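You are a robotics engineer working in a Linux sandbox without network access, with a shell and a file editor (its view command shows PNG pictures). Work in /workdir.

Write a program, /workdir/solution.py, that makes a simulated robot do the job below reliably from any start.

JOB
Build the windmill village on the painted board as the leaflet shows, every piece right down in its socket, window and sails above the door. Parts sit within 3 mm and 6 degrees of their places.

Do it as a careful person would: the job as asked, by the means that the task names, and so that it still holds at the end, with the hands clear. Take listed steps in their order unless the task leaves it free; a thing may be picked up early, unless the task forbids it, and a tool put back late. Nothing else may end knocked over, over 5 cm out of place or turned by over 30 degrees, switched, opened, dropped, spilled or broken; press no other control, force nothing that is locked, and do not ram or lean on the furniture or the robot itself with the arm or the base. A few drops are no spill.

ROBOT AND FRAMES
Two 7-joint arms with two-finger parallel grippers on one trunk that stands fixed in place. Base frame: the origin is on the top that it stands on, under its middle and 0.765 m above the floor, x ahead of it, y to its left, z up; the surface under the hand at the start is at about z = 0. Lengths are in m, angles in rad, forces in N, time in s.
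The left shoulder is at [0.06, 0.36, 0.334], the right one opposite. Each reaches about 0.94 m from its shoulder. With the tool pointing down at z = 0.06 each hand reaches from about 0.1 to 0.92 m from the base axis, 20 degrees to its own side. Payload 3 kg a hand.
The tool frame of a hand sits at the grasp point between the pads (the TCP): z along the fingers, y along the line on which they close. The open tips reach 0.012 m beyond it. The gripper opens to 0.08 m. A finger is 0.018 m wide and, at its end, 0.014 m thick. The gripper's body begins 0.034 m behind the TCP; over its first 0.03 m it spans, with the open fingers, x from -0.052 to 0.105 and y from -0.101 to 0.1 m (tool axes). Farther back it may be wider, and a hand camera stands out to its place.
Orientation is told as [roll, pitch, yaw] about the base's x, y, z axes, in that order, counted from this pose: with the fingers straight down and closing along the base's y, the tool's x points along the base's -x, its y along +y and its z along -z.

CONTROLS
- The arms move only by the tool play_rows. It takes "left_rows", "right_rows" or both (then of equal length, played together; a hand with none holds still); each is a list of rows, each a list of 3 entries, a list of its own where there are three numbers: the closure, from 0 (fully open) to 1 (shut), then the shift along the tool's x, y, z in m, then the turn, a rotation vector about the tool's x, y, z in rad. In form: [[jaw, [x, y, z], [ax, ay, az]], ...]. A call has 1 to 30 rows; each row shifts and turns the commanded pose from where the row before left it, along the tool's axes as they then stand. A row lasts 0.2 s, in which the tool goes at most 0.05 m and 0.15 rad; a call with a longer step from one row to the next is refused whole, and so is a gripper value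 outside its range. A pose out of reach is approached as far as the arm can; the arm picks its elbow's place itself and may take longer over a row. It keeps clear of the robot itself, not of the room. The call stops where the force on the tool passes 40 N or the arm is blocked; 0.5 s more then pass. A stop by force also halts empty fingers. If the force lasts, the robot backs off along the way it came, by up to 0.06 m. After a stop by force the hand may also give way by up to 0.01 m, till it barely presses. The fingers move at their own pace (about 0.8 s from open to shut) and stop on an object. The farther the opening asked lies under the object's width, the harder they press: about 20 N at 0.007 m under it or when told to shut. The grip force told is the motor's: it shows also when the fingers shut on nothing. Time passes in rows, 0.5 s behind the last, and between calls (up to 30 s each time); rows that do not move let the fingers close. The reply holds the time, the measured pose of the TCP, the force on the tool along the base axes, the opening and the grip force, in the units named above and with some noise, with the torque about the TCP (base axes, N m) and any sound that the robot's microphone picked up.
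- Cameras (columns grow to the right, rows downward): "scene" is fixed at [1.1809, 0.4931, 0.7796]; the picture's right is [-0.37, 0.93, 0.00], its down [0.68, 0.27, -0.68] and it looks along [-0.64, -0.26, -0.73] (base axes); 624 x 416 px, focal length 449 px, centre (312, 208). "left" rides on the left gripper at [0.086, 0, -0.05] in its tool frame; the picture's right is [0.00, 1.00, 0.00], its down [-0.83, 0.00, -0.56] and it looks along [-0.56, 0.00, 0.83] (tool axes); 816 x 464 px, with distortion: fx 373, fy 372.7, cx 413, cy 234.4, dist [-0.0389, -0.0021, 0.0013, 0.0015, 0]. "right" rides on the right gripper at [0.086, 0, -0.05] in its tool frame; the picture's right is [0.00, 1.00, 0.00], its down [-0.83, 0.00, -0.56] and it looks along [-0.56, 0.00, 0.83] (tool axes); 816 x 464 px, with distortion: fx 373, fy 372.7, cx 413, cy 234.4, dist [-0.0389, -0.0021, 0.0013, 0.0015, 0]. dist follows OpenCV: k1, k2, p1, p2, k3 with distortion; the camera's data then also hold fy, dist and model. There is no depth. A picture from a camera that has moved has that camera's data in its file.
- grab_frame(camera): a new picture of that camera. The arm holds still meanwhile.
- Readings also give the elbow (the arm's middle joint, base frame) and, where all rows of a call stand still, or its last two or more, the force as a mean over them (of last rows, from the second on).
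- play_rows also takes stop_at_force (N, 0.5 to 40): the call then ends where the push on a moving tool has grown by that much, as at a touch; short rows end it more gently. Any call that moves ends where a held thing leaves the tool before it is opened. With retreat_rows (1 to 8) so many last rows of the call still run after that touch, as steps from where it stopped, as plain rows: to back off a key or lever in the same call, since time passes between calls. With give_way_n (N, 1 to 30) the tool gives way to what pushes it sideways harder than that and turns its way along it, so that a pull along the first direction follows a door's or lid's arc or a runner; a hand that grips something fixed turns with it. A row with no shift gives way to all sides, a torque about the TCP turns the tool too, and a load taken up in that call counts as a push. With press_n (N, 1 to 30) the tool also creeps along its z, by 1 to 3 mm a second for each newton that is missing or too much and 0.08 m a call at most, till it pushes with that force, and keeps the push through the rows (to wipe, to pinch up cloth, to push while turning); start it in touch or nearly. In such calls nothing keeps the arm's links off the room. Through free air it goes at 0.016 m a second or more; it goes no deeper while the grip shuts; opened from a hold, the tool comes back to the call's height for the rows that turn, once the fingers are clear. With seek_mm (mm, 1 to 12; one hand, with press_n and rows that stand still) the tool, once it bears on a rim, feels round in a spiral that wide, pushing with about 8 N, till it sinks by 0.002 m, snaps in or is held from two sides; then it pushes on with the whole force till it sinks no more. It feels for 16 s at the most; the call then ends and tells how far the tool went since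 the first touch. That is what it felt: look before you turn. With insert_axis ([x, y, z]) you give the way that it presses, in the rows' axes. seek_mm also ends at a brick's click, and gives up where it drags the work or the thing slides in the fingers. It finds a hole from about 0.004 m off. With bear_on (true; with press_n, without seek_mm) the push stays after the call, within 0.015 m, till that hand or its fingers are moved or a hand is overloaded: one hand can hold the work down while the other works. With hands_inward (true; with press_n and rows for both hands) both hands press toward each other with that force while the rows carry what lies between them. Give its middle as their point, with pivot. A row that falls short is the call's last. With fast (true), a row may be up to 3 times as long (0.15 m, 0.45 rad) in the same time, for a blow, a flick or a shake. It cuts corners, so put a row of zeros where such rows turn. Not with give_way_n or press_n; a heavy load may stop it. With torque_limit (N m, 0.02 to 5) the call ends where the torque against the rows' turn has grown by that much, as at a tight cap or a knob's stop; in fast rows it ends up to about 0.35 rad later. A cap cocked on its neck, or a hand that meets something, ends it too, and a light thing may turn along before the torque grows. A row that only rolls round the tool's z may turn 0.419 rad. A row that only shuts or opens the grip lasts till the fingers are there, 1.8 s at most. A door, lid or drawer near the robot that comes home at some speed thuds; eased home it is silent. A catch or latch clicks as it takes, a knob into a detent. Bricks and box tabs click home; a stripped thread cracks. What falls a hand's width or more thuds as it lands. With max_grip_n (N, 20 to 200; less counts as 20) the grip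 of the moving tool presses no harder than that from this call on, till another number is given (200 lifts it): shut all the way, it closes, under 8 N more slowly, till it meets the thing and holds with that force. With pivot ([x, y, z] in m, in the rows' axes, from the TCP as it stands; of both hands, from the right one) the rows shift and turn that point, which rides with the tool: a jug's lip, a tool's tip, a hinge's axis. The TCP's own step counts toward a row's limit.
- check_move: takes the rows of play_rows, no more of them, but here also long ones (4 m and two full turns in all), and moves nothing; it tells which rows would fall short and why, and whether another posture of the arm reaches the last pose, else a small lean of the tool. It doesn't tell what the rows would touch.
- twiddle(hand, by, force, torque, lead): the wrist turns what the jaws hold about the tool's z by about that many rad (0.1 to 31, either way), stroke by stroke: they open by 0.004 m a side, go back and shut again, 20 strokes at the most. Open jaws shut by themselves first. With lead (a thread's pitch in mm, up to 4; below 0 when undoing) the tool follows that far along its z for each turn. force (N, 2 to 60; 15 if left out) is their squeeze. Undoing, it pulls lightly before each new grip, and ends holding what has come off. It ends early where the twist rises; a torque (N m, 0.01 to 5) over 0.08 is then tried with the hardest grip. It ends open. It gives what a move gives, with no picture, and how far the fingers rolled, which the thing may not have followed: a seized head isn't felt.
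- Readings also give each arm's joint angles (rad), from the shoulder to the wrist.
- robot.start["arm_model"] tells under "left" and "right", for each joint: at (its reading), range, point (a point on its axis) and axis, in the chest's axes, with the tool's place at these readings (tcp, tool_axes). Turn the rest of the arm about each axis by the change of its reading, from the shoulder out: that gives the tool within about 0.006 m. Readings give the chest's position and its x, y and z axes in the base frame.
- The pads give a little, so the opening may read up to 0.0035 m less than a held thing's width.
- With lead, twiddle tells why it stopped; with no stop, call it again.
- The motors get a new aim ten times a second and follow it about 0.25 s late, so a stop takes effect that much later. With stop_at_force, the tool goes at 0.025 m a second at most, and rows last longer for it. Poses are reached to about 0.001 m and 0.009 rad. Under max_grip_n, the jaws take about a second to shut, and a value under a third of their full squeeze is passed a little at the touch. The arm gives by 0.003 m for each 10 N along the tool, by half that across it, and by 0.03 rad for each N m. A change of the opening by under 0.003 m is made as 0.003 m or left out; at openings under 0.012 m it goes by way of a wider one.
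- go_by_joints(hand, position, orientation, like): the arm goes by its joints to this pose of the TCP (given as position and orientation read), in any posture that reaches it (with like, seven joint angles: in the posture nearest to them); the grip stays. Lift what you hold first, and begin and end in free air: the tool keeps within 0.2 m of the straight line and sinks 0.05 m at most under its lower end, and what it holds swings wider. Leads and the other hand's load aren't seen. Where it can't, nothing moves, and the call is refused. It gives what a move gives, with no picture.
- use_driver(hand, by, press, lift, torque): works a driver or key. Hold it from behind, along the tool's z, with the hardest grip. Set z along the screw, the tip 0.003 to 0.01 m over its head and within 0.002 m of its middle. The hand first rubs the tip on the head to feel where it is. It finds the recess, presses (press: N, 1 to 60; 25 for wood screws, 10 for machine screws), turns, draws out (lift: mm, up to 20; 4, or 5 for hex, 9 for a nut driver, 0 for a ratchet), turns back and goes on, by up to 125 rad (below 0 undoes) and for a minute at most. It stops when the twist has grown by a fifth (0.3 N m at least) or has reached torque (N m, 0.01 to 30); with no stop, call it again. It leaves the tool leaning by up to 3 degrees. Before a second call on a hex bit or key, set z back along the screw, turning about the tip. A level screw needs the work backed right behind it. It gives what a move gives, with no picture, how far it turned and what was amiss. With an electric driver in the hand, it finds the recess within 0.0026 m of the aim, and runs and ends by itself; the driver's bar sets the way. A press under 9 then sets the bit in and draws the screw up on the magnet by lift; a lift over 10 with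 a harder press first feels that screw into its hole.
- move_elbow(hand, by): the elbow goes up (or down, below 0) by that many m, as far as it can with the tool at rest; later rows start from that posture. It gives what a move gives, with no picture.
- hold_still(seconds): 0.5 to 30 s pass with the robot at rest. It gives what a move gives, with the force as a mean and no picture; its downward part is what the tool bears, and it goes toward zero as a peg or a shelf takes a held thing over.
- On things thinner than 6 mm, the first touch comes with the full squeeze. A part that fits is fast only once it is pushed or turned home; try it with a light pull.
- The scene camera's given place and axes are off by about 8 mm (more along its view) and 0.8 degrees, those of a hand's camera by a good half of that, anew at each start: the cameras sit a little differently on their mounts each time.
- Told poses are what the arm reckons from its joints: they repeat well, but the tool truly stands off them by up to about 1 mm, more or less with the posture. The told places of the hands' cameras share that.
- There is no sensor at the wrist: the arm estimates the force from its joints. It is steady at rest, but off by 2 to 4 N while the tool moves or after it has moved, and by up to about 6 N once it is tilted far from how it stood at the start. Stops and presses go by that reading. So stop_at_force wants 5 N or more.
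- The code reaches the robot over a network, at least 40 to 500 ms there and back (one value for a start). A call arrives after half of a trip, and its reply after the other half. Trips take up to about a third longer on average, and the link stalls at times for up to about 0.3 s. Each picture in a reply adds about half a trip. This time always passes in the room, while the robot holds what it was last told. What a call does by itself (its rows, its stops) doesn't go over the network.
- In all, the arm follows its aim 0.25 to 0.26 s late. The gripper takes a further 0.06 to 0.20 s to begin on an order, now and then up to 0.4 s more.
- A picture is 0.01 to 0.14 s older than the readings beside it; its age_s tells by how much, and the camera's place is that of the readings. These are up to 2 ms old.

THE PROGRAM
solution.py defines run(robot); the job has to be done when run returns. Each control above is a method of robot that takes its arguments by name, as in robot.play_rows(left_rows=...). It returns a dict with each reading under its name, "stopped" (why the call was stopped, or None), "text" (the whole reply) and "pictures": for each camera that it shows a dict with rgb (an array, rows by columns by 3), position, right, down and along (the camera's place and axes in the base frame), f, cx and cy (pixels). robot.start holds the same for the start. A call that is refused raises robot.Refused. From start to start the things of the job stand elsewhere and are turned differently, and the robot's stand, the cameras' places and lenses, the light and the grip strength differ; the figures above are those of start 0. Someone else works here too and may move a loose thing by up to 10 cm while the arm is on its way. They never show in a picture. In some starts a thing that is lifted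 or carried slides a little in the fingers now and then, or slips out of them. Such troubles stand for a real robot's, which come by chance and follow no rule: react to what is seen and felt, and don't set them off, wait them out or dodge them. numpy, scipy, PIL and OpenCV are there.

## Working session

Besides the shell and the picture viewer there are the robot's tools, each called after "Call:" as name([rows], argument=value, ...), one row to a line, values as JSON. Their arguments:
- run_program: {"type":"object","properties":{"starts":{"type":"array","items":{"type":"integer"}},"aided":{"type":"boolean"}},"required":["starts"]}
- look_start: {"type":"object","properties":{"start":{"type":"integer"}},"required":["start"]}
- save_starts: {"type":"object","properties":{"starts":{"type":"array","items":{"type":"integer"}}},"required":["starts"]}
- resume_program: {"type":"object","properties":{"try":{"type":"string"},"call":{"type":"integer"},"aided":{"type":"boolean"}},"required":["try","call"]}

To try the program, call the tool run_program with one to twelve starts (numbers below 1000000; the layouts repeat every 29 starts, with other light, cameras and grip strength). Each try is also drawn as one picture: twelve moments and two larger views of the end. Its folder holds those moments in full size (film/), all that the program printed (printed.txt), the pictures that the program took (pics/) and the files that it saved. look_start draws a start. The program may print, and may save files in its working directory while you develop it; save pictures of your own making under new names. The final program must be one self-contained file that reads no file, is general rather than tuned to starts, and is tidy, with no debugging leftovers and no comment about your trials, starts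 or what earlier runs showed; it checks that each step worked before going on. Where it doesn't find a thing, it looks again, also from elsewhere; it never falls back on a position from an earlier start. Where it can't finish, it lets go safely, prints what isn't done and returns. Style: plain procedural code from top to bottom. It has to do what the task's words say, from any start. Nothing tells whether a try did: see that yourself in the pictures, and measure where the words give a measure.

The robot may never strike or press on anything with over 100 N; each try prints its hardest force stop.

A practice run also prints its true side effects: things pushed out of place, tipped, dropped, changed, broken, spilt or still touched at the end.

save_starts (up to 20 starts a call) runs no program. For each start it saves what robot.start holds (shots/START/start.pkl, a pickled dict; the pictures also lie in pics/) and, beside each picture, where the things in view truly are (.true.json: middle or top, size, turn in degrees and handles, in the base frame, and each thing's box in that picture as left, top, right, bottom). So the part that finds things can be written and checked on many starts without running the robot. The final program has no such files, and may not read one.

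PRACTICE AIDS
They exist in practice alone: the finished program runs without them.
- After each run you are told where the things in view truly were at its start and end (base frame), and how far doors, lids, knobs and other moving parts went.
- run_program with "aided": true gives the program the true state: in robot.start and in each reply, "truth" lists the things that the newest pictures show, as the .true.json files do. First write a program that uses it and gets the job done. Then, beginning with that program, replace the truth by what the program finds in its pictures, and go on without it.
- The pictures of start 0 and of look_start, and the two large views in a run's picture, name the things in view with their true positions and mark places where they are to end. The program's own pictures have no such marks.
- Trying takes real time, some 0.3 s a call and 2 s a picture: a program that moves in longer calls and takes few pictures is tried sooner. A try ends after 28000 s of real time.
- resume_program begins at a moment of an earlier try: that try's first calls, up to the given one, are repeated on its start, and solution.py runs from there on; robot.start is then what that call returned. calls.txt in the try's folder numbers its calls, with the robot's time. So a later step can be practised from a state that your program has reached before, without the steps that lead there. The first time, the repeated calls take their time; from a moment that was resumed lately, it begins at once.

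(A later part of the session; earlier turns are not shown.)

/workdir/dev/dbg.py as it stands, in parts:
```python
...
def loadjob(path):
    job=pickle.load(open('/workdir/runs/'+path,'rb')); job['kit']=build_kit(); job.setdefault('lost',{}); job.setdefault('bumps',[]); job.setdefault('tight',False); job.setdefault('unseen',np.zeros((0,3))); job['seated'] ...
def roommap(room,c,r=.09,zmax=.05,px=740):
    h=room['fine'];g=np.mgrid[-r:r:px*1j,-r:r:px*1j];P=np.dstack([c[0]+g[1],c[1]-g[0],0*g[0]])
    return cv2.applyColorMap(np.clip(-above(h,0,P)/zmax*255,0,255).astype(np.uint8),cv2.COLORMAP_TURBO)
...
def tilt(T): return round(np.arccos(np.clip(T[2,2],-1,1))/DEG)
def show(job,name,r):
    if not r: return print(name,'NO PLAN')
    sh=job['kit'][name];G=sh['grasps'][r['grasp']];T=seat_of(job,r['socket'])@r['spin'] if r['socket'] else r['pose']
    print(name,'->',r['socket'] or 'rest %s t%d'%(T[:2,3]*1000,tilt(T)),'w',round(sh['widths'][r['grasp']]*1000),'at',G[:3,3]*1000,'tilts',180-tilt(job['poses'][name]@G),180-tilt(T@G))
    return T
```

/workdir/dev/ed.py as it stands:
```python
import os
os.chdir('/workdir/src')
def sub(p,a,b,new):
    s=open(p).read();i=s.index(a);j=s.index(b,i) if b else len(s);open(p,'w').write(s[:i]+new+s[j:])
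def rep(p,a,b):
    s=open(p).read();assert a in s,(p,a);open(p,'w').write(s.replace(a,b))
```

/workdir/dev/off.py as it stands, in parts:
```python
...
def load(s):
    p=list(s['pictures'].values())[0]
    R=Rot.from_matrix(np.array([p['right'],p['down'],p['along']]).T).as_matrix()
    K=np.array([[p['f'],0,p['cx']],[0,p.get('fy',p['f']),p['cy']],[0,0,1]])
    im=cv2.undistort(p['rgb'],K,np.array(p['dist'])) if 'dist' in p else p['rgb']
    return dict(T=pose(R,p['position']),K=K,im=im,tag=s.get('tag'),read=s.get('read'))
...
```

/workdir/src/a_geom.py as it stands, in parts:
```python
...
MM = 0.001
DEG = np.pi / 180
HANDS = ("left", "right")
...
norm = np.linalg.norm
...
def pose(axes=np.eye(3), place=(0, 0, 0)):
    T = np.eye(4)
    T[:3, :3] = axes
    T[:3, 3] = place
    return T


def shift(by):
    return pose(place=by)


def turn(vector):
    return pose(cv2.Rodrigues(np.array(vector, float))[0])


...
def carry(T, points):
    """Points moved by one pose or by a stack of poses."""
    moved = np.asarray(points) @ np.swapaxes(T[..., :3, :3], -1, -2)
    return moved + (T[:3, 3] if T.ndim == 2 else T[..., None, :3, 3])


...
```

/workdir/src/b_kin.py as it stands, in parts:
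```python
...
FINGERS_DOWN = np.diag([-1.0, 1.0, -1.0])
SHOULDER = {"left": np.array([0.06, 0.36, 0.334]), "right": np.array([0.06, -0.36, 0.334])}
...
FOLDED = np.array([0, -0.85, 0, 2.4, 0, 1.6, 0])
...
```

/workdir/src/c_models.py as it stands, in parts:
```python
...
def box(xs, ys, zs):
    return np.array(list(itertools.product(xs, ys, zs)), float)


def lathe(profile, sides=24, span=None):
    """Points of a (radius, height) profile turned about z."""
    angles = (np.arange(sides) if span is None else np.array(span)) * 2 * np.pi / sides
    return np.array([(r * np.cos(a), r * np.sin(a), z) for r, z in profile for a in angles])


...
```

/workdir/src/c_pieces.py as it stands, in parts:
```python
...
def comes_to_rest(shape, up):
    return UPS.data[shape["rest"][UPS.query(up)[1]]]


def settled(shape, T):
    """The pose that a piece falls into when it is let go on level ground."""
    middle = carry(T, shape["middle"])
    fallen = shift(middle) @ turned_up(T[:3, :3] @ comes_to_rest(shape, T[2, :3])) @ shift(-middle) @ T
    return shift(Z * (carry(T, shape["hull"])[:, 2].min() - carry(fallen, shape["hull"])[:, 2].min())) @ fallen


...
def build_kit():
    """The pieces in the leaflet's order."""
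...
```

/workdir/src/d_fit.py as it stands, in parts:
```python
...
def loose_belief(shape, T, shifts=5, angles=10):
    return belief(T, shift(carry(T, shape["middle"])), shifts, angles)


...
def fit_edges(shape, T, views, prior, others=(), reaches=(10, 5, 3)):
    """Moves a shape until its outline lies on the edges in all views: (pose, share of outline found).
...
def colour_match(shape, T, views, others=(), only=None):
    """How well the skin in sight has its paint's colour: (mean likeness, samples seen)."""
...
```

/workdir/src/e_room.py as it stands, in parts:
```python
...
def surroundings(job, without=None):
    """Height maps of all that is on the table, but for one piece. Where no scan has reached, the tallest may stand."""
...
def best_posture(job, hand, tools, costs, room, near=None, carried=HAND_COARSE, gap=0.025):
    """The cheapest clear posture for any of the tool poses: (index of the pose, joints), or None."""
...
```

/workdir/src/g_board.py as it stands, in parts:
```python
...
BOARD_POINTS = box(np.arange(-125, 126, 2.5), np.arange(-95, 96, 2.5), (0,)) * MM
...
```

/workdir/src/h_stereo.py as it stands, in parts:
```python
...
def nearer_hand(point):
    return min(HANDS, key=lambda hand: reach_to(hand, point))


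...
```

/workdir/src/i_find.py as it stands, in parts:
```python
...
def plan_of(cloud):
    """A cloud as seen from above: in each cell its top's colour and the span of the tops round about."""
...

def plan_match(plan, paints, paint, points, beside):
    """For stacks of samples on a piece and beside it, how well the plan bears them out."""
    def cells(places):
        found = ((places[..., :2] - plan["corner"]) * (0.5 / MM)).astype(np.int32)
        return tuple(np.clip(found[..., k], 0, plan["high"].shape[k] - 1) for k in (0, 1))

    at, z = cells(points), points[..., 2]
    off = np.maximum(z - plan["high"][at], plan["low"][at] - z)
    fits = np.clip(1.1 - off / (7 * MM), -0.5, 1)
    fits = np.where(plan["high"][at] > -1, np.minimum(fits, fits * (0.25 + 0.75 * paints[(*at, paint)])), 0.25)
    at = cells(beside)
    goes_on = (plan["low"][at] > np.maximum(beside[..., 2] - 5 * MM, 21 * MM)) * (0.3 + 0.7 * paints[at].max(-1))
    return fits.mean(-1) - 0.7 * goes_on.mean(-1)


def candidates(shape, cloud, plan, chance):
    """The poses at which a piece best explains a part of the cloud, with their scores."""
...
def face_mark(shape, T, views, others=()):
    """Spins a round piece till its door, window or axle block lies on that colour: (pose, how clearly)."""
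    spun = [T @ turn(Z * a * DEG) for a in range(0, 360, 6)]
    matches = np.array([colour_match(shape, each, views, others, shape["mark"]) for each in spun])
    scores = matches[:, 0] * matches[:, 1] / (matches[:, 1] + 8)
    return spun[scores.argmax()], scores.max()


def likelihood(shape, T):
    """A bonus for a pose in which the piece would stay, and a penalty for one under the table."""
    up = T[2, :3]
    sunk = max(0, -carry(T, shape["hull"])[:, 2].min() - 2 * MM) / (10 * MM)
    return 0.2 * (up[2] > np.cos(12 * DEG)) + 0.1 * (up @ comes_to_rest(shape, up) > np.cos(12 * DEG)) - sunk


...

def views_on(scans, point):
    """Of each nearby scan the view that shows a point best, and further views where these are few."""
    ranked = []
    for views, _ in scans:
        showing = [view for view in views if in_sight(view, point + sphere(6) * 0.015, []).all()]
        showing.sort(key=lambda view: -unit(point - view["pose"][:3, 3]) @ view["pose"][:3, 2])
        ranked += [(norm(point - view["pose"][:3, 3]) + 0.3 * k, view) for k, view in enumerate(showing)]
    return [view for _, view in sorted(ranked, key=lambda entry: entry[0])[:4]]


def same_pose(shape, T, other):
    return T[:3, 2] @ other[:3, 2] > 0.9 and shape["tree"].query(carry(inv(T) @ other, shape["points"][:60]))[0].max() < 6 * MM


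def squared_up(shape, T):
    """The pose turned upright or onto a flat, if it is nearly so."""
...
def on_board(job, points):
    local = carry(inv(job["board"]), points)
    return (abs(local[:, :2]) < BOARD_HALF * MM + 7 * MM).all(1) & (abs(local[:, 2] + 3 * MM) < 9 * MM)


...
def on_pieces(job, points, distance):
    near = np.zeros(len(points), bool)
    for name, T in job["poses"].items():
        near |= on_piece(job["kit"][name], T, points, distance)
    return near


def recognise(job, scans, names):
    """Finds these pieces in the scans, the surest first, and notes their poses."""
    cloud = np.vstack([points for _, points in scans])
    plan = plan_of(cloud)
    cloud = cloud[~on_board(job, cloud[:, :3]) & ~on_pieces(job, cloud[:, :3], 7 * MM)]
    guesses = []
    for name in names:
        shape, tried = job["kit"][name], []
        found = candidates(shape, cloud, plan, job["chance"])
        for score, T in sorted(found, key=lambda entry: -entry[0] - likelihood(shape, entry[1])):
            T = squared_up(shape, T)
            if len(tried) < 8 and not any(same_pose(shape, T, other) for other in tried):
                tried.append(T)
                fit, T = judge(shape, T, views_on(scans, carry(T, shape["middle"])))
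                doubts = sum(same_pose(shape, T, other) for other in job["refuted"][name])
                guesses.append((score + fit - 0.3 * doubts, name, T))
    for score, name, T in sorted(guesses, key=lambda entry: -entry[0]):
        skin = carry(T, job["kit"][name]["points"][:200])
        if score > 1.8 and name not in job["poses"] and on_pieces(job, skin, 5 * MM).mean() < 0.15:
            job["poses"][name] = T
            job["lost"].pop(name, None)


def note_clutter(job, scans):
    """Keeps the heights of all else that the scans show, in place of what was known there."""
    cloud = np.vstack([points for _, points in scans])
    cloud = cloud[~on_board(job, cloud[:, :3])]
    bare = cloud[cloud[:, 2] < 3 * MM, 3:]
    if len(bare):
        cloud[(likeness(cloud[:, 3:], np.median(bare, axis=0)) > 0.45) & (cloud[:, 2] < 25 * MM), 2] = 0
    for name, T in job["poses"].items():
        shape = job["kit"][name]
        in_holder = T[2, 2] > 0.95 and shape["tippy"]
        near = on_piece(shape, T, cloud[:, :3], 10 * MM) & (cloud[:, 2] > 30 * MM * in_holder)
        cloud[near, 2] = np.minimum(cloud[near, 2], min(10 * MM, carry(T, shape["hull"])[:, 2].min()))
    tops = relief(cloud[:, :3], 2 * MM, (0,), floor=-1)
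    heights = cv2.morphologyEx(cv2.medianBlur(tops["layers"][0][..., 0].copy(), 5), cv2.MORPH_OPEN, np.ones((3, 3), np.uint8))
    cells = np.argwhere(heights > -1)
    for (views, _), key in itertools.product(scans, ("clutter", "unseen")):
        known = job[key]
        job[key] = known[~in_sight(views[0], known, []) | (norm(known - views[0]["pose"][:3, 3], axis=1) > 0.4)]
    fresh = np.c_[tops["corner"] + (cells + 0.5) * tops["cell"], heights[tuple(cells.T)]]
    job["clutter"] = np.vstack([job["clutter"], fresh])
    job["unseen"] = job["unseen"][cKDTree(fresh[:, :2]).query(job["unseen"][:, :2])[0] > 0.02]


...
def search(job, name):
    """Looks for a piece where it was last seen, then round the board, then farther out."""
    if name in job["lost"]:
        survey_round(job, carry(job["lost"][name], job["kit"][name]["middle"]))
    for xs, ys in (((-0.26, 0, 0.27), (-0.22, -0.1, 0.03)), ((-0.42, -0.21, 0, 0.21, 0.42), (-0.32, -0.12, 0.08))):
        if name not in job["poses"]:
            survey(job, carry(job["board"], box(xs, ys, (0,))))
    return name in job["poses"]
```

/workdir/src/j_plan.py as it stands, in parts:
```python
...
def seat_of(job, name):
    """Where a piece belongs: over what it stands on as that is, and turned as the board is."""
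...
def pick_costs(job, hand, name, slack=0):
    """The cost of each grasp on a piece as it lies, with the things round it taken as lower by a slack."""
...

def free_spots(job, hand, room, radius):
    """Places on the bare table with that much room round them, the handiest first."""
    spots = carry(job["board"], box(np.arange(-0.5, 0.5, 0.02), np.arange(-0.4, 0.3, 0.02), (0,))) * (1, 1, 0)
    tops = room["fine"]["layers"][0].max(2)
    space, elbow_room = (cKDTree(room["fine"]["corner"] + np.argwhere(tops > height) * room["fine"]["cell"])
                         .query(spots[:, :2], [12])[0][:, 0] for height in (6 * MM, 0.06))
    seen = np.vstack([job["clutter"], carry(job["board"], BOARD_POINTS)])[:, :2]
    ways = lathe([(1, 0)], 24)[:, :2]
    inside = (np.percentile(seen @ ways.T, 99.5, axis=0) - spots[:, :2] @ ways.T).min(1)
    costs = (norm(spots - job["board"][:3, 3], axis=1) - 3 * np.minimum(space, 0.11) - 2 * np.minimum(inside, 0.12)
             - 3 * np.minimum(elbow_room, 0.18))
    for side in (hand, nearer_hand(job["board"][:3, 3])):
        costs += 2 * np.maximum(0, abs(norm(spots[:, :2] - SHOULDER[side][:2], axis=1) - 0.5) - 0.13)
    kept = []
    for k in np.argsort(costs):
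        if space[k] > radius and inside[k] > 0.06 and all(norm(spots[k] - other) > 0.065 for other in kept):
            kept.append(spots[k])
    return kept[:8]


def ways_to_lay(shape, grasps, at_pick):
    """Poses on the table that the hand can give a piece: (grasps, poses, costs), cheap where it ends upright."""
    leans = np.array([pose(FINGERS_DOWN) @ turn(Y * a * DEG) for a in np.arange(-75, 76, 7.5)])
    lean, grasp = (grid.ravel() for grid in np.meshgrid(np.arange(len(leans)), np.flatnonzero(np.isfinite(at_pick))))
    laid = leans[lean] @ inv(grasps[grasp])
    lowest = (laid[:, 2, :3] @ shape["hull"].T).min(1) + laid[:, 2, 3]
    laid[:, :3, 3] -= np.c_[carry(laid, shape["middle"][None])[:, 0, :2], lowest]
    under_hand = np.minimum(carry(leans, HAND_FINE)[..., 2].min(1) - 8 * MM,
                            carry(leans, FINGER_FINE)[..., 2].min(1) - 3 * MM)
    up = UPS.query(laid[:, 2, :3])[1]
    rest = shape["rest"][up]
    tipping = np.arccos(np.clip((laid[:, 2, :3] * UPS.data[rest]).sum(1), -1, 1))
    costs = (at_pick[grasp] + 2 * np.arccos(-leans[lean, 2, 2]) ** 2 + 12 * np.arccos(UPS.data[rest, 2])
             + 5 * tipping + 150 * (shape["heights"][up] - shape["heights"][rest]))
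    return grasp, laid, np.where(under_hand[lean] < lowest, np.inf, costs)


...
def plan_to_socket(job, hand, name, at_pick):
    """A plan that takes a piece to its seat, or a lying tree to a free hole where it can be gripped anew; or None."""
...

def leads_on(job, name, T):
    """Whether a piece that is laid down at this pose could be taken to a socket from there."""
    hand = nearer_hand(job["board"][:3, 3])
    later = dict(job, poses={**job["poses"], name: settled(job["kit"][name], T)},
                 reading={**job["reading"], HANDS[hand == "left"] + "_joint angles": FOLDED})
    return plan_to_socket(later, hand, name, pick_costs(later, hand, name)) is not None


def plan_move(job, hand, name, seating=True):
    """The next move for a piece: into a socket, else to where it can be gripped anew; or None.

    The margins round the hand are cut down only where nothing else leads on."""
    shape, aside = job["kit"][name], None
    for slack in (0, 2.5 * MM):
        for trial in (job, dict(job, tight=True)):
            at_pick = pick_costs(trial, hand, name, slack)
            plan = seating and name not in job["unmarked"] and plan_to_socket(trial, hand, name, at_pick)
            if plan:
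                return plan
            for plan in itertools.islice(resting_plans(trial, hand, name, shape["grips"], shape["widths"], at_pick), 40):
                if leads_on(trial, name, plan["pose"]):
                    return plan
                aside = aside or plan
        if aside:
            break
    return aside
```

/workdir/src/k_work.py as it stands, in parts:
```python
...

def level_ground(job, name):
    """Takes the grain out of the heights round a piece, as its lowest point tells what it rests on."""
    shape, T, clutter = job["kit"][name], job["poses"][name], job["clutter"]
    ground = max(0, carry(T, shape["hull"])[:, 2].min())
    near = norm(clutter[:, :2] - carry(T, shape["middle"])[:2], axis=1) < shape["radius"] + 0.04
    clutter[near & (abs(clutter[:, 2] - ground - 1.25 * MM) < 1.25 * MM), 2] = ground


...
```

```bash
cd /workdir/dev && cat > e1.py <<'EOF'
from ed import *
sub('i_find.py','def likelihood(','def views_on(','''def likelihood(shape, T, plan):
    """A bonus for a pose in which the piece would stay, and a penalty for one sunk into the table or a tray."""
    up = T[2, :3]
    round_about = plan["low"][cells_of(plan, carry(T, shape["middle"]) + lathe([(0.03, 0), (0.05, 0)], 24))]
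    ground = np.clip(np.percentile(round_about, 15), 0, 9 * MM) if (round_about < 1).mean() > 0.9 else 0
    sunk = max(0, ground - carry(T, shape["hull"])[:, 2].min() - 2 * MM) / (10 * MM)
    return 0.2 * (up[2] > np.cos(12 * DEG)) + 0.1 * (up @ comes_to_rest(shape, up) > np.cos(12 * DEG)) - sunk


def judge(shape, T, views):
    """Fits a guess to the views: (score, pose)."""
    T, edges = fit_edges(shape, T, views, loose_belief(shape, T, 3, 8), reaches=(7, 4, 3))
    if shape["mark"]:
        T = face_mark(shape, T, views)[0]
        T, edges = fit_edges(shape, T, views, loose_belief(shape, T, 2, 4), reaches=(3,))
    return 1.5 * edges + 0.5 * colour_match(shape, T, views)[0], T


''')
sub('i_find.py','def plan_match(','    at, z = cells(points)','''def cells_of(plan, places):
    found = ((places[..., :2] - plan["corner"]) * (0.5 / MM)).astype(np.int32)
    return tuple(np.clip(found[..., k], 0, plan["high"].shape[k] - 1) for k in (0, 1))


def plan_match(plan, paints, paint, points, beside):
    """For stacks of samples on a piece and beside it, how well the plan bears them out."""
''')
rep('i_find.py','cells(points)','cells_of(plan, points)')
rep('i_find.py','cells(beside)','cells_of(plan, beside)')
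sub('i_find.py','def recognise(','def note_clutter(','''def guesses_at(job, name, scans, cloud, plan):
    """Yields (score, name, pose) for the likeliest poses of a piece, marked down where a close look has not found it."""
    shape, tried = job["kit"][name], []

    def credit(T):
        middle = carry(T, shape["middle"])
        doubts = [same_pose(shape, T, other) + 0.6 * (norm(carry(other, shape["middle"]) - middle) < 0.035)
                  for other in job["refuted"][name]]
        return likelihood(shape, T, plan) - 0.2 * sum(doubts)

    for score, T in sorted(candidates(shape, cloud, plan, job["chance"]), key=lambda entry: -entry[0] - credit(entry[1])):
        T = squared_up(shape, T)
        if len(tried) < 8 and not any(same_pose(shape, T, other) for other in tried):
            tried.append(T)
            fit, T = judge(shape, T, views_on(scans, carry(T, shape["middle"])))
            yield score + fit + credit(T), name, T


def recognise(job, scans, names):
    """Finds these pieces in the scans, the surest first, and notes their poses."""
    cloud = np.vstack([points for _, points in scans])
    plan = plan_of(cloud)
    for least in (2.25, 1.8):
        cloud = cloud[~on_board(job, cloud[:, :3]) & ~on_pieces(job, cloud[:, :3], 7 * MM)]
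        guesses = [guess for name in names if name not in job["poses"] for guess in guesses_at(job, name, scans, cloud, plan)]
        for score, name, T in sorted(guesses, key=lambda entry: -entry[0]):
            skin = carry(T, job["kit"][name]["points"][:200])
            if score > least and name not in job["poses"] and on_pieces(job, skin, 5 * MM).mean() < 0.15:
                job["poses"][name] = T
                job["lost"].pop(name, None)


''')
EOF
python3 e1.py && cat > t32.py <<'EOF'
from dbg import *
import dbg
for f in sys.argv[1:]:
    job,scans=pickle.load(open(f,'rb'))
    kit=build_kit(); job['kit']=kit
    old=dict(job['poses']); job['poses']={}
    G=[]; g0=guesses_at
    def g(*a):
        for x in g0(*a): G.append(x); yield x
    dbg.guesses_at=g
    t=time.time(); recognise(job,scans,list(kit)); print(f,round(time.time()-t))
    for n in kit:
        T=job['poses'].get(n)
        if T is None: print('  ',n,'MISSING'); continue
        m=carry(T,kit[n]['middle'])
        s=max(x[0] for x in G if x[2] is T)
        others=sorted([(round(x[0],2),(carry(x[2],kit[n]['middle'])[:2]*1000).round().tolist()) for x in G if x[1]==n and norm(carry(x[2],kit[n]['middle'])-m)>.03])[-1:]
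        print('  ',n,(m*1000).round(),tilt(T),'%.2f'%s,'moved %.0f'%(1000*norm(m-carry(old[n],kit[n]['middle']))),others)
EOF
python3 t32.py ../runs/036_start162/scan238.pkl ../runs/036_start123/scan266.pkl ../runs/036_start90/scan240.pkl ../runs/036_start99/scan239.pkl
```

```text
../runs/036_start162/scan238.pkl 36
   tower foot [746. 389.  39.] 1 2.64 moved 0 [(np.float64(1.7), [851.0, 434.0])]
   tower top [854. 431.  34.] 0 2.65 moved 0 [(np.float64(2.36), [750.0, 391.0])]
   mill roof [755. 270.  35.] 1 2.72 moved 0 [(np.float64(1.4), [663.0, 413.0])]
   tall cypress [366. 214.  71.] 7 2.65 moved 0 [(np.float64(1.69), [833.0, 280.0])]
   short cypress [844. 265.  22.] 95 2.63 moved 0 [(np.float64(2.21), [367.0, 214.0])]
   olive tree [245. 208.  41.] 154 2.46 moved 7 [(np.float64(1.94), [257.0, 190.0])]
   sail cross [350. 333.  29.] 0 2.86 moved 0 [(np.float64(0.45), [871.0, 234.0])]
   stone well [841. 325.  25.] 0 2.85 moved 0 [(np.float64(2.08), [301.0, 369.0])]
   well roof [656. 405.  37.] 1 2.80 moved 0 [(np.float64(1.3), [757.0, 392.0])]
   stone bridge [220. 346.  24.] 90 2.59 moved 569 [(np.float64(2.18), [394.0, 306.0])]
   donkey [418. 403.  19.] 87 2.47 moved 0 [(np.float64(1.55), [996.0, 92.0])]
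../runs/036_start123/scan266.pkl 31
   tower foot [ 707. -347.   38.] 0 2.62 moved 0 [(np.float64(1.89), [817.0, -420.0])]
   tower top [ 811. -417.   33.] 0 2.48 moved 0 [(np.float64(2.31), [706.0, -343.0])]
   mill roof [ 863. -218.   26.] 0 2.49 moved 0 [(np.float64(1.23), [808.0, -422.0])]
   tall cypress [610.  50.  70.] 0 2.79 moved 0 [(np.float64(1.72), [783.0, -270.0])]
   short cypress [ 773. -266.   13.] 95 2.73 moved 0 [(np.float64(2.01), [612.0, 46.0])]
   olive tree [533. 118.  33.] 1 2.84 moved 0 []
   sail cross [719. 257.  20.] 0 2.56 moved 0 [(np.float64(1.39), [637.0, -161.0])]
   stone well [ 707. -431.   23.] 0 2.80 moved 0 [(np.float64(2.15), [853.0, 172.0])]
   well roof [ 669. -416.   39.] 152 2.63 moved 0 [(np.float64(1.4), [700.0, -342.0])]
   stone bridge [866. 166.  20.] 9 2.90 moved 0 [(np.float64(1.88), [707.0, -363.0])]
   donkey [658. 143.  36.] 0 2.77 moved 0 [(np.float64(1.49), [530.0, 109.0])]
../runs/036_start90/scan240.pkl 31
   tower foot [632. 402.  30.] 0 2.43 moved 0 [(np.float64(1.54), [212.0, 123.0])]
   tower top [874. 410.  33.] 0 2.39 moved 0 [(np.float64(2.12), [634.0, 404.0])]
   mill roof [772. 375.  34.] 0 2.68 moved 0 [(np.float64(1.28), [635.0, 402.0])]
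   tall cypress [349. 208.  71.] 0 2.77 moved 0 [(np.float64(1.64), [800.0, 283.0])]
   short cypress [810. 293.  21.] 95 2.69 moved 0 [(np.float64(2.05), [349.0, 207.0])]
   olive tree [220. 127.  34.] 1 2.64 moved 1 [(np.float64(1.59), [748.0, 295.0])]
   sail cross [317. 326.  29.] 0 2.81 moved 0 [(np.float64(0.65), [252.0, 213.0])]
   stone well [749. 298.  24.] 0 2.79 moved 0 [(np.float64(2.3), [263.0, 362.0])]
   well roof [879. 269.  39.] 152 2.60 moved 0 [(np.float64(1.47), [642.0, 402.0])]
   stone bridge [208. 362.  24.] 6 2.69 moved 2 [(np.float64(1.96), [639.0, 387.0])]
   donkey [340. 437.  38.] 0 2.74 moved 0 [(np.float64(1.43), [299.0, 338.0])]
../runs/036_start99/scan239.pkl 33
   tower foot [791. 438.  35.] 178 2.27 moved 3 [(np.float64(1.46), [366.0, 146.0])]
   tower top [638. 424.  27.] 0 2.52 moved 0 [(np.float64(2.08), [796.0, 437.0])]
   mill roof [767. 320.  35.] 1 2.72 moved 0 [(np.float64(1.35), [639.0, 418.0])]
   tall cypress [350. 208.  72.] 0 2.78 moved 0 []
   short cypress [872. 214.  52.] 0 2.94 moved 0 [(np.float64(1.98), [350.0, 209.0])]
   olive tree [361. 135.  35.] 0 2.64 moved 0 []
   sail cross [317. 327.  29.] 0 2.83 moved 0 [(np.float64(0.62), [885.0, 297.0])]
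   stone well [871. 359.  24.] 0 2.80 moved 0 [(np.float64(2.22), [351.0, 371.0])]
   well roof [850. 286.  24.] 90 2.65 moved 0 [(np.float64(1.74), [830.0, 303.0])]
   stone bridge [143. 458.  17.] 1 2.86 moved 0 [(np.float64(2.23), [344.0, 369.0])]
   donkey [353. 420.  39.] 0 2.69 moved 0 [(np.float64(1.49), [367.0, 135.0])]
```

```bash
cd /workdir/dev && cat > e1.py <<'EOF'
from ed import *
rep('i_find.py','(2.25, 1.8)','(2.4, 1.8)')
rep('i_find.py','''    """Looks for a piece where it was last seen, then round the board, then farther out."""
    if name in job["lost"]:''','''    """Looks for a piece where it was last seen, unless that keeps misleading, then round the board and farther out."""
    if name in job["lost"] and len(job["refuted"][name]) % 3 != 2:''')
rep('k_work.py','''            level_ground(job, name)
''','''            level_ground(job, name)
            job["refuted"][name].clear()
''')
EOF
python3 e1.py; cat t22.py t21.py; awk '{c=$2; sub(/c/,"",c); if ((c+0>=753 && c+0<=950)||(c+0>=1371 && c+0<=1480)) print}' ../runs/036_start123/log.txt | cut -c1-170
```

```text
from dbg import *
ims=[]
for a in sys.argv[1:]:
    job=loadjob(a+'.pkl');room=surroundings(job);b=job['board'][:3,3]
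    im=roommap(room,b,.6,.4,620)
    for p in job['hanging'][::5]: cv2.circle(im,(int(310+(p[0]-b[0])/1.2*620),int(310-(p[1]-b[1])/1.2*620)),0,(255,255,255),-1)
    ims.append(cv2.dilate(im,np.ones((2,2),np.uint8)))
cv2.imwrite('/workdir/v/a.png',np.hstack(ims))
from dbg import *
job=loadjob('035_start94/job1049.pkl');name='sail cross';sh=job['kit'][name]
job['reading']['right_joint angles']=FOLDED
for T in (job['poses'][name],shift((.718,.3,0))):
    job['poses'][name]=T
    t=time.time();room=surroundings(job,name);print([(s[:2],out_of_reach(job,'left',room,s),out_of_reach(builder_of(job)[1],'right',room,s)) for s in free_spots(job,'left',room,sh['radius']+.005)],time.time()-t)
    t=time.time();T=show(job,name,plan_move(job,'left',name));print(time.time()-t,leads_on(job,name,T))
cv2.imwrite('/workdir/v/a.png',roommap(room,job['board'][:3,3],.5,.1,600))
1126 c753  look l olive tree True 0.81 2 mid [539.9 -57.2  43.1] tilt 0  err 0.1 -0.2 0.5
1126 c753 == sail cross
1134 c760  look l sail cross True 0.77 2 mid [718.3 257.5  20.5] tilt 0  
1137 c760   plan l rest [461.3 225.2] t0 w 16 at [ 0.  -0.  49.5] tilts 0 0
1176 c785  look r sail cross None 0.77 1 mid [461.5 225.   52.6] tilt 0  
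1185 c791  look l sail cross True 0.80 2 mid [461.4 225.2  20.6] tilt 0  
1189 c791   NO PLAN right sail cross
1192 c791   plan l rest [461.3 225.2] t0 w 16 at [ 0. -0. 47.] tilts 0 0
1230 c818  look r sail cross None 0.76 1 mid [460.6 225.6  53.1] tilt 0  
1245 c828  look l sail cross False 0.50 3 mid [457.8 226.7  19.3] tilt 17  
1303 c874 recognise 3 scans; missing []
1311 c877  look r sail cross None 0.50 3 mid [457.8 226.7  19.3] tilt 17  
1320 c883  look l sail cross True 0.81 2 mid [453.  219.1  19.5] tilt 26  
1323 c883   NO PLAN right sail cross
1325 c883   plan l rest [440.7 244.6] t0 w 16 at [-0.   1.1 49.4] tilts 26 8
1362 c908  look r sail cross None 0.74 1 mid [440.3 244.4  52.5] tilt 0  
1374 c915  look l sail cross True 0.80 2 mid [440.5 244.9  20.4] tilt 0  
1378 c915   NO PLAN right sail cross
1380 c915   plan l rest [440.7 244.6] t0 w 16 at [-0.  0. 47.] tilts 0 0
1416 c939  look r sail cross None 0.74 1 mid [440.7 244.4  52.7] tilt 0  
1427 c947  look l sail cross True 0.78 2 mid [440.  244.6  20.4] tilt 0  
1431 c947   NO PLAN right sail cross
1433 c947   plan l rest [440.7 244.6] t0 w 16 at [-0.  0. 47.] tilts 0 0
2115 c1371  look r well roof True 0.78 2 mid [ 641.6 -232.3   45.5] tilt 0  err 0.6 -0.3 0.4
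2115 c1371 == stone bridge
2123 c1377  look l stone bridge True 0.79 2 mid [865.9 165.7  21. ] tilt 9  
2127 c1377   plan l rest [526.   67.4] t0 w 24 at [ 0.  0. 25.] tilts 13 22
2158 c1397    touch [526.5  68.1  26.8]
2164 c1399   TRAVEL FAILED
2165 c1399  look r stone bridge None 0.75 1 mid [526.1  67.7  45.5] tilt 0  
2177 c1406  look l stone bridge True 0.80 2 mid [527.1  68.8  16.7] tilt 0  
2184 c1406   NO PLAN right stone bridge
2187 c1406   plan l rest [526.   67.4] t0 w 24 at [ 0.  0. 25.] tilts 15 15
2227 c1431  look r stone bridge None 0.75 1 mid [526.   67.4  45.6] tilt 0  
2235 c1437  look l stone bridge True 0.80 2 mid [526.4  67.9  16.5] tilt 0  
2241 c1437   NO PLAN right stone bridge
2249 c1437   plan l rest [522.7 187.3] t0 w 24 at [ 0.  0. 25.] tilts 8 8
2293 c1464  look r stone bridge None 0.81 1 mid [523.2 187.3  45.3] tilt 0  
2301 c1471  look l stone bridge True 0.78 2 mid [522.  186.1  16.2] tilt 1  
2309 c1471   NO PLAN right stone bridge
2313 c1471   plan l rest [484.4 126.3] t0 w 24 at [ 0.  0. 25.] tilts 1 0
```

```bash
cd /workdir/dev && cat > t33.py <<'EOF'
from dbg import *
job=loadjob(sys.argv[1]); name=sys.argv[2]
room=surroundings(job); c=np.array([.55,0]); r=.55; px=900
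im=roommap(room,c,r,.06,px)
def P(p): return (int((p[0]-c[0]+r)/2/r*px),int((c[1]+r-p[1])/2/r*px))
for h in HANDS:
    for rr in (.75,.85): cv2.circle(im,P(SHOULDER[h]),int(rr/2/r*px),(255,255,255),1)
for k,s in enumerate(free_spots(job,sys.argv[3],surroundings(job,name),job['kit'][name]['radius']+.005)): cv2.putText(im,str(k),P(s),0,.6,(255,255,255),2)
cv2.imwrite('/workdir/v/a.png',im)
EOF
python3 t33.py 036_start123/job753.pkl "sail cross" left
```

```text
(no output)
```

View /workdir/v/a.png

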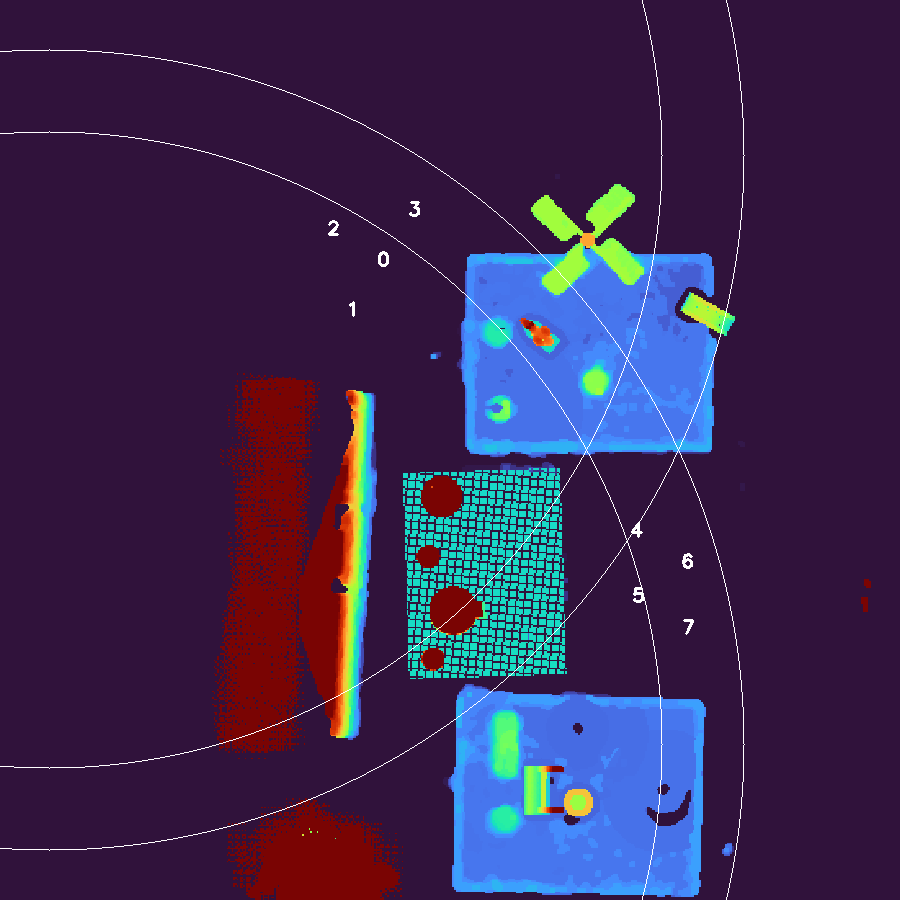

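```bash
cd /workdir/dev && cat > t34.py <<'EOF'
from dbg import *
job=loadjob(sys.argv[1]); name=sys.argv[2]
room=surroundings(job,name); c=np.array([.6,0.05]); r=.35; px=800
im=roommap(room,c,r,.06,px)//2
def P(p): return (int((p[0]-c[0]+r)/2/r*px),int((c[1]+r-p[1])/2/r*px))
t=time.time()
for h in HANDS:
    j=dict(job,reading={**job['reading'],HANDS[h=='left']+'_joint angles':np.r_[-1.0,FOLDED[1:]]})
    for x in np.arange(.3,.92,.04):
        for y in np.arange(-.26,.38,.04):
            for tl in (0,15,30,45):
                out=np.arctan2(y-SHOULDER[h][1],x-SHOULDER[h][0])
                tools=np.array([shift((x,y,.045))@turn(Z*out)@turn(-Y*tl*DEG)@turn(Z*a*DEG)@pose(FINGERS_DOWN) for a in range(0,360,45)])
                if best_posture(j,h,tools,np.zeros(len(tools)),room,gap=.012):
                    p=P((x,y)); cv2.putText(im,str(tl),(p[0]-10,p[1]+(12 if h=='right' else -2)),0,.4,(0,255,255) if h=='right' else (255,255,255),1); break
print(time.time()-t)
cv2.imwrite('/workdir/v/a.png',im)
EOF
python3 t34.py 036_start123/job753.pkl "sail cross"; cat ../src/b_kin.py | sed -n 1,30p
```

```text
83.4308614730835
# ---------------------------------------------------------------- the arms' kinematics and bulk

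FINGERS_DOWN = np.diag([-1.0, 1.0, -1.0])
SHOULDER = {"left": np.array([0.06, 0.36, 0.334]), "right": np.array([0.06, -0.36, 0.334])}
JOINT_SIGN = {"left": np.array([-1, 1, -1, 1, -1, 1, -1]), "right": np.ones(7)}
JOINT_LOW = np.array([-2.862, -1.727, -2.862, 0.105, -2.862, -0.575, -3.647])
JOINT_HIGH = np.array([2.862, 1.727, 2.862, 3.036, 2.862, 3.124, 2.076])
UPPER_ARM = np.array([0.0825, 0, 0.316])
FOREARM = np.array([-0.0825, 0, 0.384])
WRIST = np.array([-0.088, 0, 0.207])
FOLDED = np.array([0, -0.85, 0, 2.4, 0, 1.6, 0])
OPEN = 0.08

# Balls that cover the right arm (the left one is its mirror image):
# the joint they ride behind, their place in its frame, their radius.
ARM_BALLS = np.array([
    (1, 0, 0.065, 0, 0.068), (1, 0, -0.065, 0, 0.068), (0, 0, -0.04, -0.07, 0.065),
    (1, 0, 0.035, 0.08, 0.065), (1, 0, 0, 0.16, 0.062), (2, 0.02, 0.02, 0.25, 0.065),
    (3, 0, 0.055, 0, 0.068), (3, 0, -0.055, 0, 0.068), (3, -0.075, -0.01, 0.07, 0.068),
    (3, -0.0825, 0, 0.14, 0.06), (4, 0, 0.04, -0.17, 0.055), (4, 0, 0.08, -0.09, 0.05),
    (4, 0, 0.08, 0, 0.062), (5, 0, 0, 0, 0.06), (5, -0.088, 0, -0.04, 0.055),
    (5, -0.088, 0, 0.015, 0.05), (5, -0.088, 0, 0.06, 0.048)])


def link_frames(hand, joints):
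    """The frames behind the seven joints, the last one at the TCP, for one posture or a stack."""
    q = np.asarray(joints) * JOINT_SIGN[hand]
    frames = np.zeros(q.shape + (4, 4))
    R, p = np.eye(3), SHOULDER[hand]
    for k, axis in enumerate((2, 1, 2, 1, 2, 1, 2)):
```

View /workdir/v/a.png

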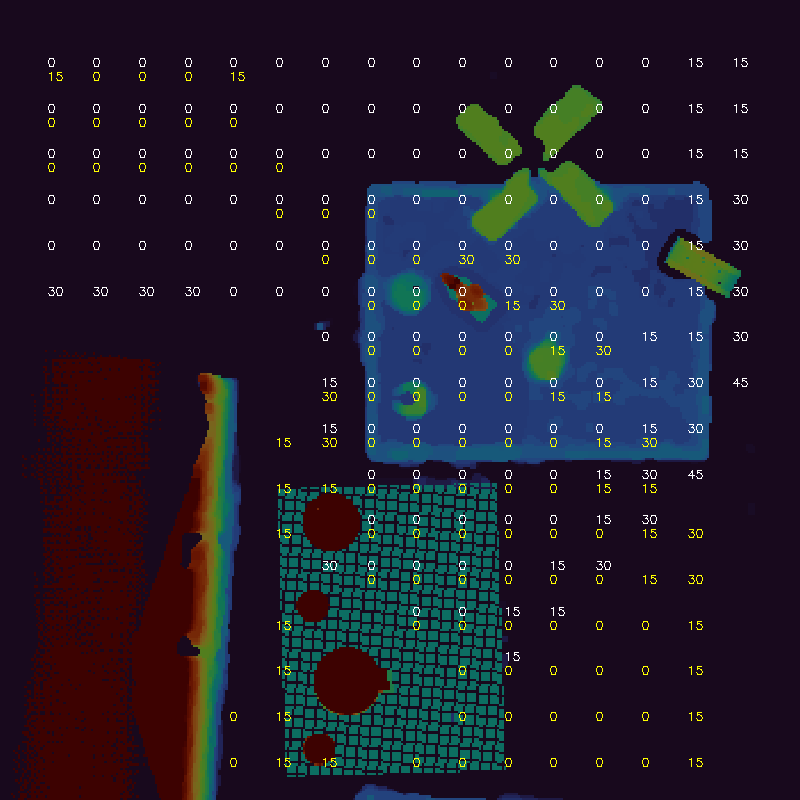

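```bash
cd /workdir/dev && cp -r ../src /tmp/src_036 && cat > e1.py <<'EOF'
from ed import *
sub('j_plan.py','def free_spots(','def ways_to_lay(','''def free_spots(job, hand, room, radius):
    """Places on the bare table with that much room round them, but for low rims; the handiest first."""
    spots = carry(job["board"], box(np.arange(-0.5, 0.5, 0.01), np.arange(-0.4, 0.3, 0.01), (0,))) * (1, 1, 0)
    tops = room["fine"]["layers"][0].max(2)
    things = (room["fine"]["corner"] + np.argwhere(tops > height) * room["fine"]["cell"] for height in (6 * MM, 0.02, 0.06))
    ground, space, elbow_room = (cKDTree(points).query(spots[:, :2], [12])[0][:, 0] for points in things)
    seen = np.vstack([job["clutter"], carry(job["board"], BOARD_POINTS)])[:, :2]
    ways = lathe([(1, 0)], 24)[:, :2]
    inside = (np.percentile(seen @ ways.T, 99.5, axis=0) - spots[:, :2] @ ways.T).min(1)
    costs = (norm(spots - job["board"][:3, 3], axis=1) - 3 * np.minimum(ground, 0.11) - 2 * np.minimum(inside, 0.12)
             - 3 * np.minimum(elbow_room, 0.18) + 0.1 * (ground < radius))
    for side in (hand, builder(job)):
        reach = norm(spots[:, :2] - SHOULDER[side][:2], axis=1)
        costs += 2 * np.maximum(0, abs(reach - 0.5) - 0.13) + 10 * np.maximum(0, reach - 0.81)
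    kept = []
    for k in np.argsort(costs):
        roomy = ground[k] > min(radius, 0.05) and space[k] > radius and inside[k] > 0.06
        if roomy and all(norm(spots[k] - other) > 0.065 for other in kept):
            kept.append(spots[k])
    return list(itertools.islice((spot for spot in kept if hand == builder(job) or builder_reaches(job, spot, room)), 8))


''')
rep('j_plan.py','def free_spots(','''def builder(job):
    return nearer_hand(job["board"][:3, 3])


def builder_alone(job):
    """The job as it stands once the other arm has folded up."""
    return dict(job, reading={**job["reading"], HANDS[builder(job) == "left"] + "_joint angles": FOLDED})


def builder_reaches(job, spot, room):
    tools = np.array([shift(spot + 0.03 * Z) @ turn(Z * a * DEG) @ pose(FINGERS_DOWN) for a in range(0, 360, 45)])
    return best_posture(builder_alone(job), builder(job), tools, np.zeros(len(tools)), room, gap=0.035) is not None


def free_spots(''')
sub('j_plan.py','def leads_on(','def plan_move(','''def leads_on(job, name, T):
    """Whether a piece that is laid down at this pose could be taken to a socket from there."""
    later = dict(builder_alone(job), poses={**job["poses"], name: settled(job["kit"][name], T)})
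    return plan_to_socket(later, builder(job), name, pick_costs(later, builder(job), name)) is not None


''')
EOF
python3 e1.py; cat > t21.py <<'EOF'
from dbg import *
import dbg
for f,name in (('job753','sail cross'),('noplan915','sail cross'),('job1371','stone bridge'),('noplan1406','stone bridge'),('noplan1471','stone bridge'),('job1739','donkey')):
    job=loadjob('036_start123/%s.pkl'%f);sh=job['kit'][name]
    job['reading']['right_joint angles']=FOLDED
    if name!='sail cross': job['poses']['sail cross']=seat_of(job,'sail cross')
    t=time.time();room=surroundings(job,name);print(f,np.round(free_spots(job,'left',room,sh['radius']+.005),2)[:,:2].tolist(),round(time.time()-t))
    t=time.time();T=show(job,name,plan_move(job,'left',name));print(round(time.time()-t),T is not None and leads_on(job,name,T))
EOF
python3 t21.py
```

```text
job753 [[0.74, -0.08], [0.74, -0.15], [0.74, -0.22], [0.8, -0.17], [0.81, -0.24]] 1
sail cross -> sail cross w 16 at [ 2.03 -7.59 44.25] tilts 68 73
0 False
noplan915 [[0.35, 0.3], [0.74, -0.08], [0.74, -0.15], [0.74, -0.22], [0.8, -0.17], [0.81, -0.24]] 1
sail cross -> sail cross w 16 at [ 2.03 -7.59 44.25] tilts 68 73
0 False
job1371 [[0.35, 0.3], [0.73, -0.05], [0.79, -0.15], [0.79, -0.22]] 1
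stone bridge -> rest [349.54 302.69] t0 w 24 at [ 0.  0. 25.] tilts 13 22
3 True
noplan1406 [[0.35, 0.3], [0.73, -0.05], [0.79, -0.15], [0.79, -0.22]] 1
stone bridge -> stone bridge w 60 at [-0.   -1.55 24.8 ] tilts 15 15
1 True
noplan1471 [[0.35, 0.3], [0.73, -0.05], [0.79, -0.15], [0.79, -0.22]] 1
stone bridge -> stone bridge w 60 at [-0.   -2.2  27.21] tilts 15 15
1 True
job1739 [[0.74, -0.06], [0.3, 0.27], [0.79, -0.16], [0.79, -0.23]] 1
donkey -> donkey w 8 at [26.74 -0.   52.17] tilts 53 53
1 True
```

```bash
cd /workdir/dev && awk '$1>=740 && $1<=800 {printf "%s %s |", $1,$2; for(i=17;i<=23;i++) printf " %.2f",$i; print ""}' ../runs/036_start123/swings.txt; cat > t35.py <<'EOF'
from dbg import *
import dbg
for f,name in (('job753','sail cross'),('noplan915','sail cross'),('noplan1406','stone bridge'),):
  for away in (None,1.0,0,-.4):
    job=loadjob('036_start123/%s.pkl'%f);sh=job['kit'][name]
    if away is not None: job['reading']['right_joint angles']=np.r_[-away,FOLDED[1:]]
    print(away,np.round(job['reading']['right_joint angles'],2),end=' ')
    T=show(job,name,plan_move(job,'left',name))
EOF
python3 t35.py
```

```text
741 1 | 0.27 0.64 -0.45 1.69 0.81 1.72 0.42
742 1 | 0.37 0.89 -0.45 1.42 1.19 1.87 1.14
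745 0 | 1.18 0.52 -0.50 1.95 0.46 0.68 -0.87
746 0 | 0.59 0.58 -0.02 1.86 0.71 0.81 -0.36
749 0 | 0.40 0.58 0.18 1.93 0.74 0.72 -1.84
750 0 | 0.12 0.59 0.47 2.01 0.72 0.59 -3.31
753 0 | -0.04 0.42 0.25 1.96 0.70 0.53 -3.30
754 0 | -0.19 0.55 0.24 1.94 0.62 0.49 -3.26
757 0 | 0.44 0.63 -0.14 1.77 -0.58 0.74 -2.78
761 0 | 0.08 0.70 0.09 1.74 -0.09 0.70 -2.95
774 0 | 0.14 0.29 -0.02 2.05 -0.27 0.81 -1.97
775 0 | 0.29 0.20 0.03 2.63 -0.02 0.32 -0.71
782 1 | 0.35 0.82 0.18 1.67 1.28 1.27 0.69
785 0 | 0.05 0.25 0.05 2.30 0.31 1.00 -1.05
788 0 | 0.18 -0.05 0.15 2.85 2.40 0.35 -1.43
792 0 | 0.08 0.15 0.02 2.67 1.29 0.47 -1.21
793 0 | 0.37 0.21 -0.04 2.64 0.05 0.30 -0.76
None [ 0.37  0.89 -0.45  1.42  1.19  1.87  1.14] sail cross NO PLAN
1.0 [-1.   -0.85  0.    2.4   0.    1.6   0.  ] sail cross -> sail cross w 16 at [ 2.03 -7.59 44.25] tilts 68 73
0 [ 0.   -0.85  0.    2.4   0.    1.6   0.  ] sail cross -> sail cross w 16 at [ 2.03 -7.59 44.25] tilts 68 73
-0.4 [ 0.4  -0.85  0.    2.4   0.    1.6   0.  ] sail cross -> sail cross w 16 at [ 2.03 -7.59 44.25] tilts 68 73
None [0.52 1.08 0.06 1.1  0.98 1.63 0.35] sail cross -> rest [348.95 301.9 ] t0 w 16 at [-0.  0. 47.] tilts 0 0
1.0 [-1.   -0.85  0.    2.4   0.    1.6   0.  ] sail cross -> sail cross w 16 at [ 2.03 -7.59 44.25] tilts 68 73
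0 [ 0.   -0.85  0.    2.4   0.    1.6   0.  ] sail cross -> sail cross w 16 at [ 2.03 -7.59 44.25] tilts 68 73
-0.4 [ 0.4  -0.85  0.    2.4   0.    1.6   0.  ] sail cross -> sail cross w 16 at [ 2.03 -7.59 44.25] tilts 68 73
None [-0.01  0.43  0.08  2.07  0.7   0.75 -0.37] stone bridge -> rest [370.61 263.24] t0 w 24 at [ 0.  0. 25.] tilts 15 15
1.0 [-1.   -0.85  0.    2.4   0.    1.6   0.  ] stone bridge -> stone bridge w 60 at [-0.   -1.55 24.8 ] tilts 15 15
0 [ 0.   -0.85  0.    2.4   0.    1.6   0.  ] stone bridge -> stone bridge w 60 at [-0.   -1.55 24.8 ] tilts 15 15
-0.4 [ 0.4  -0.85  0.    2.4   0.    1.6   0.  ] stone bridge -> stone bridge w 60 at [-0.   -1.55 24.8 ] tilts 15 15
```

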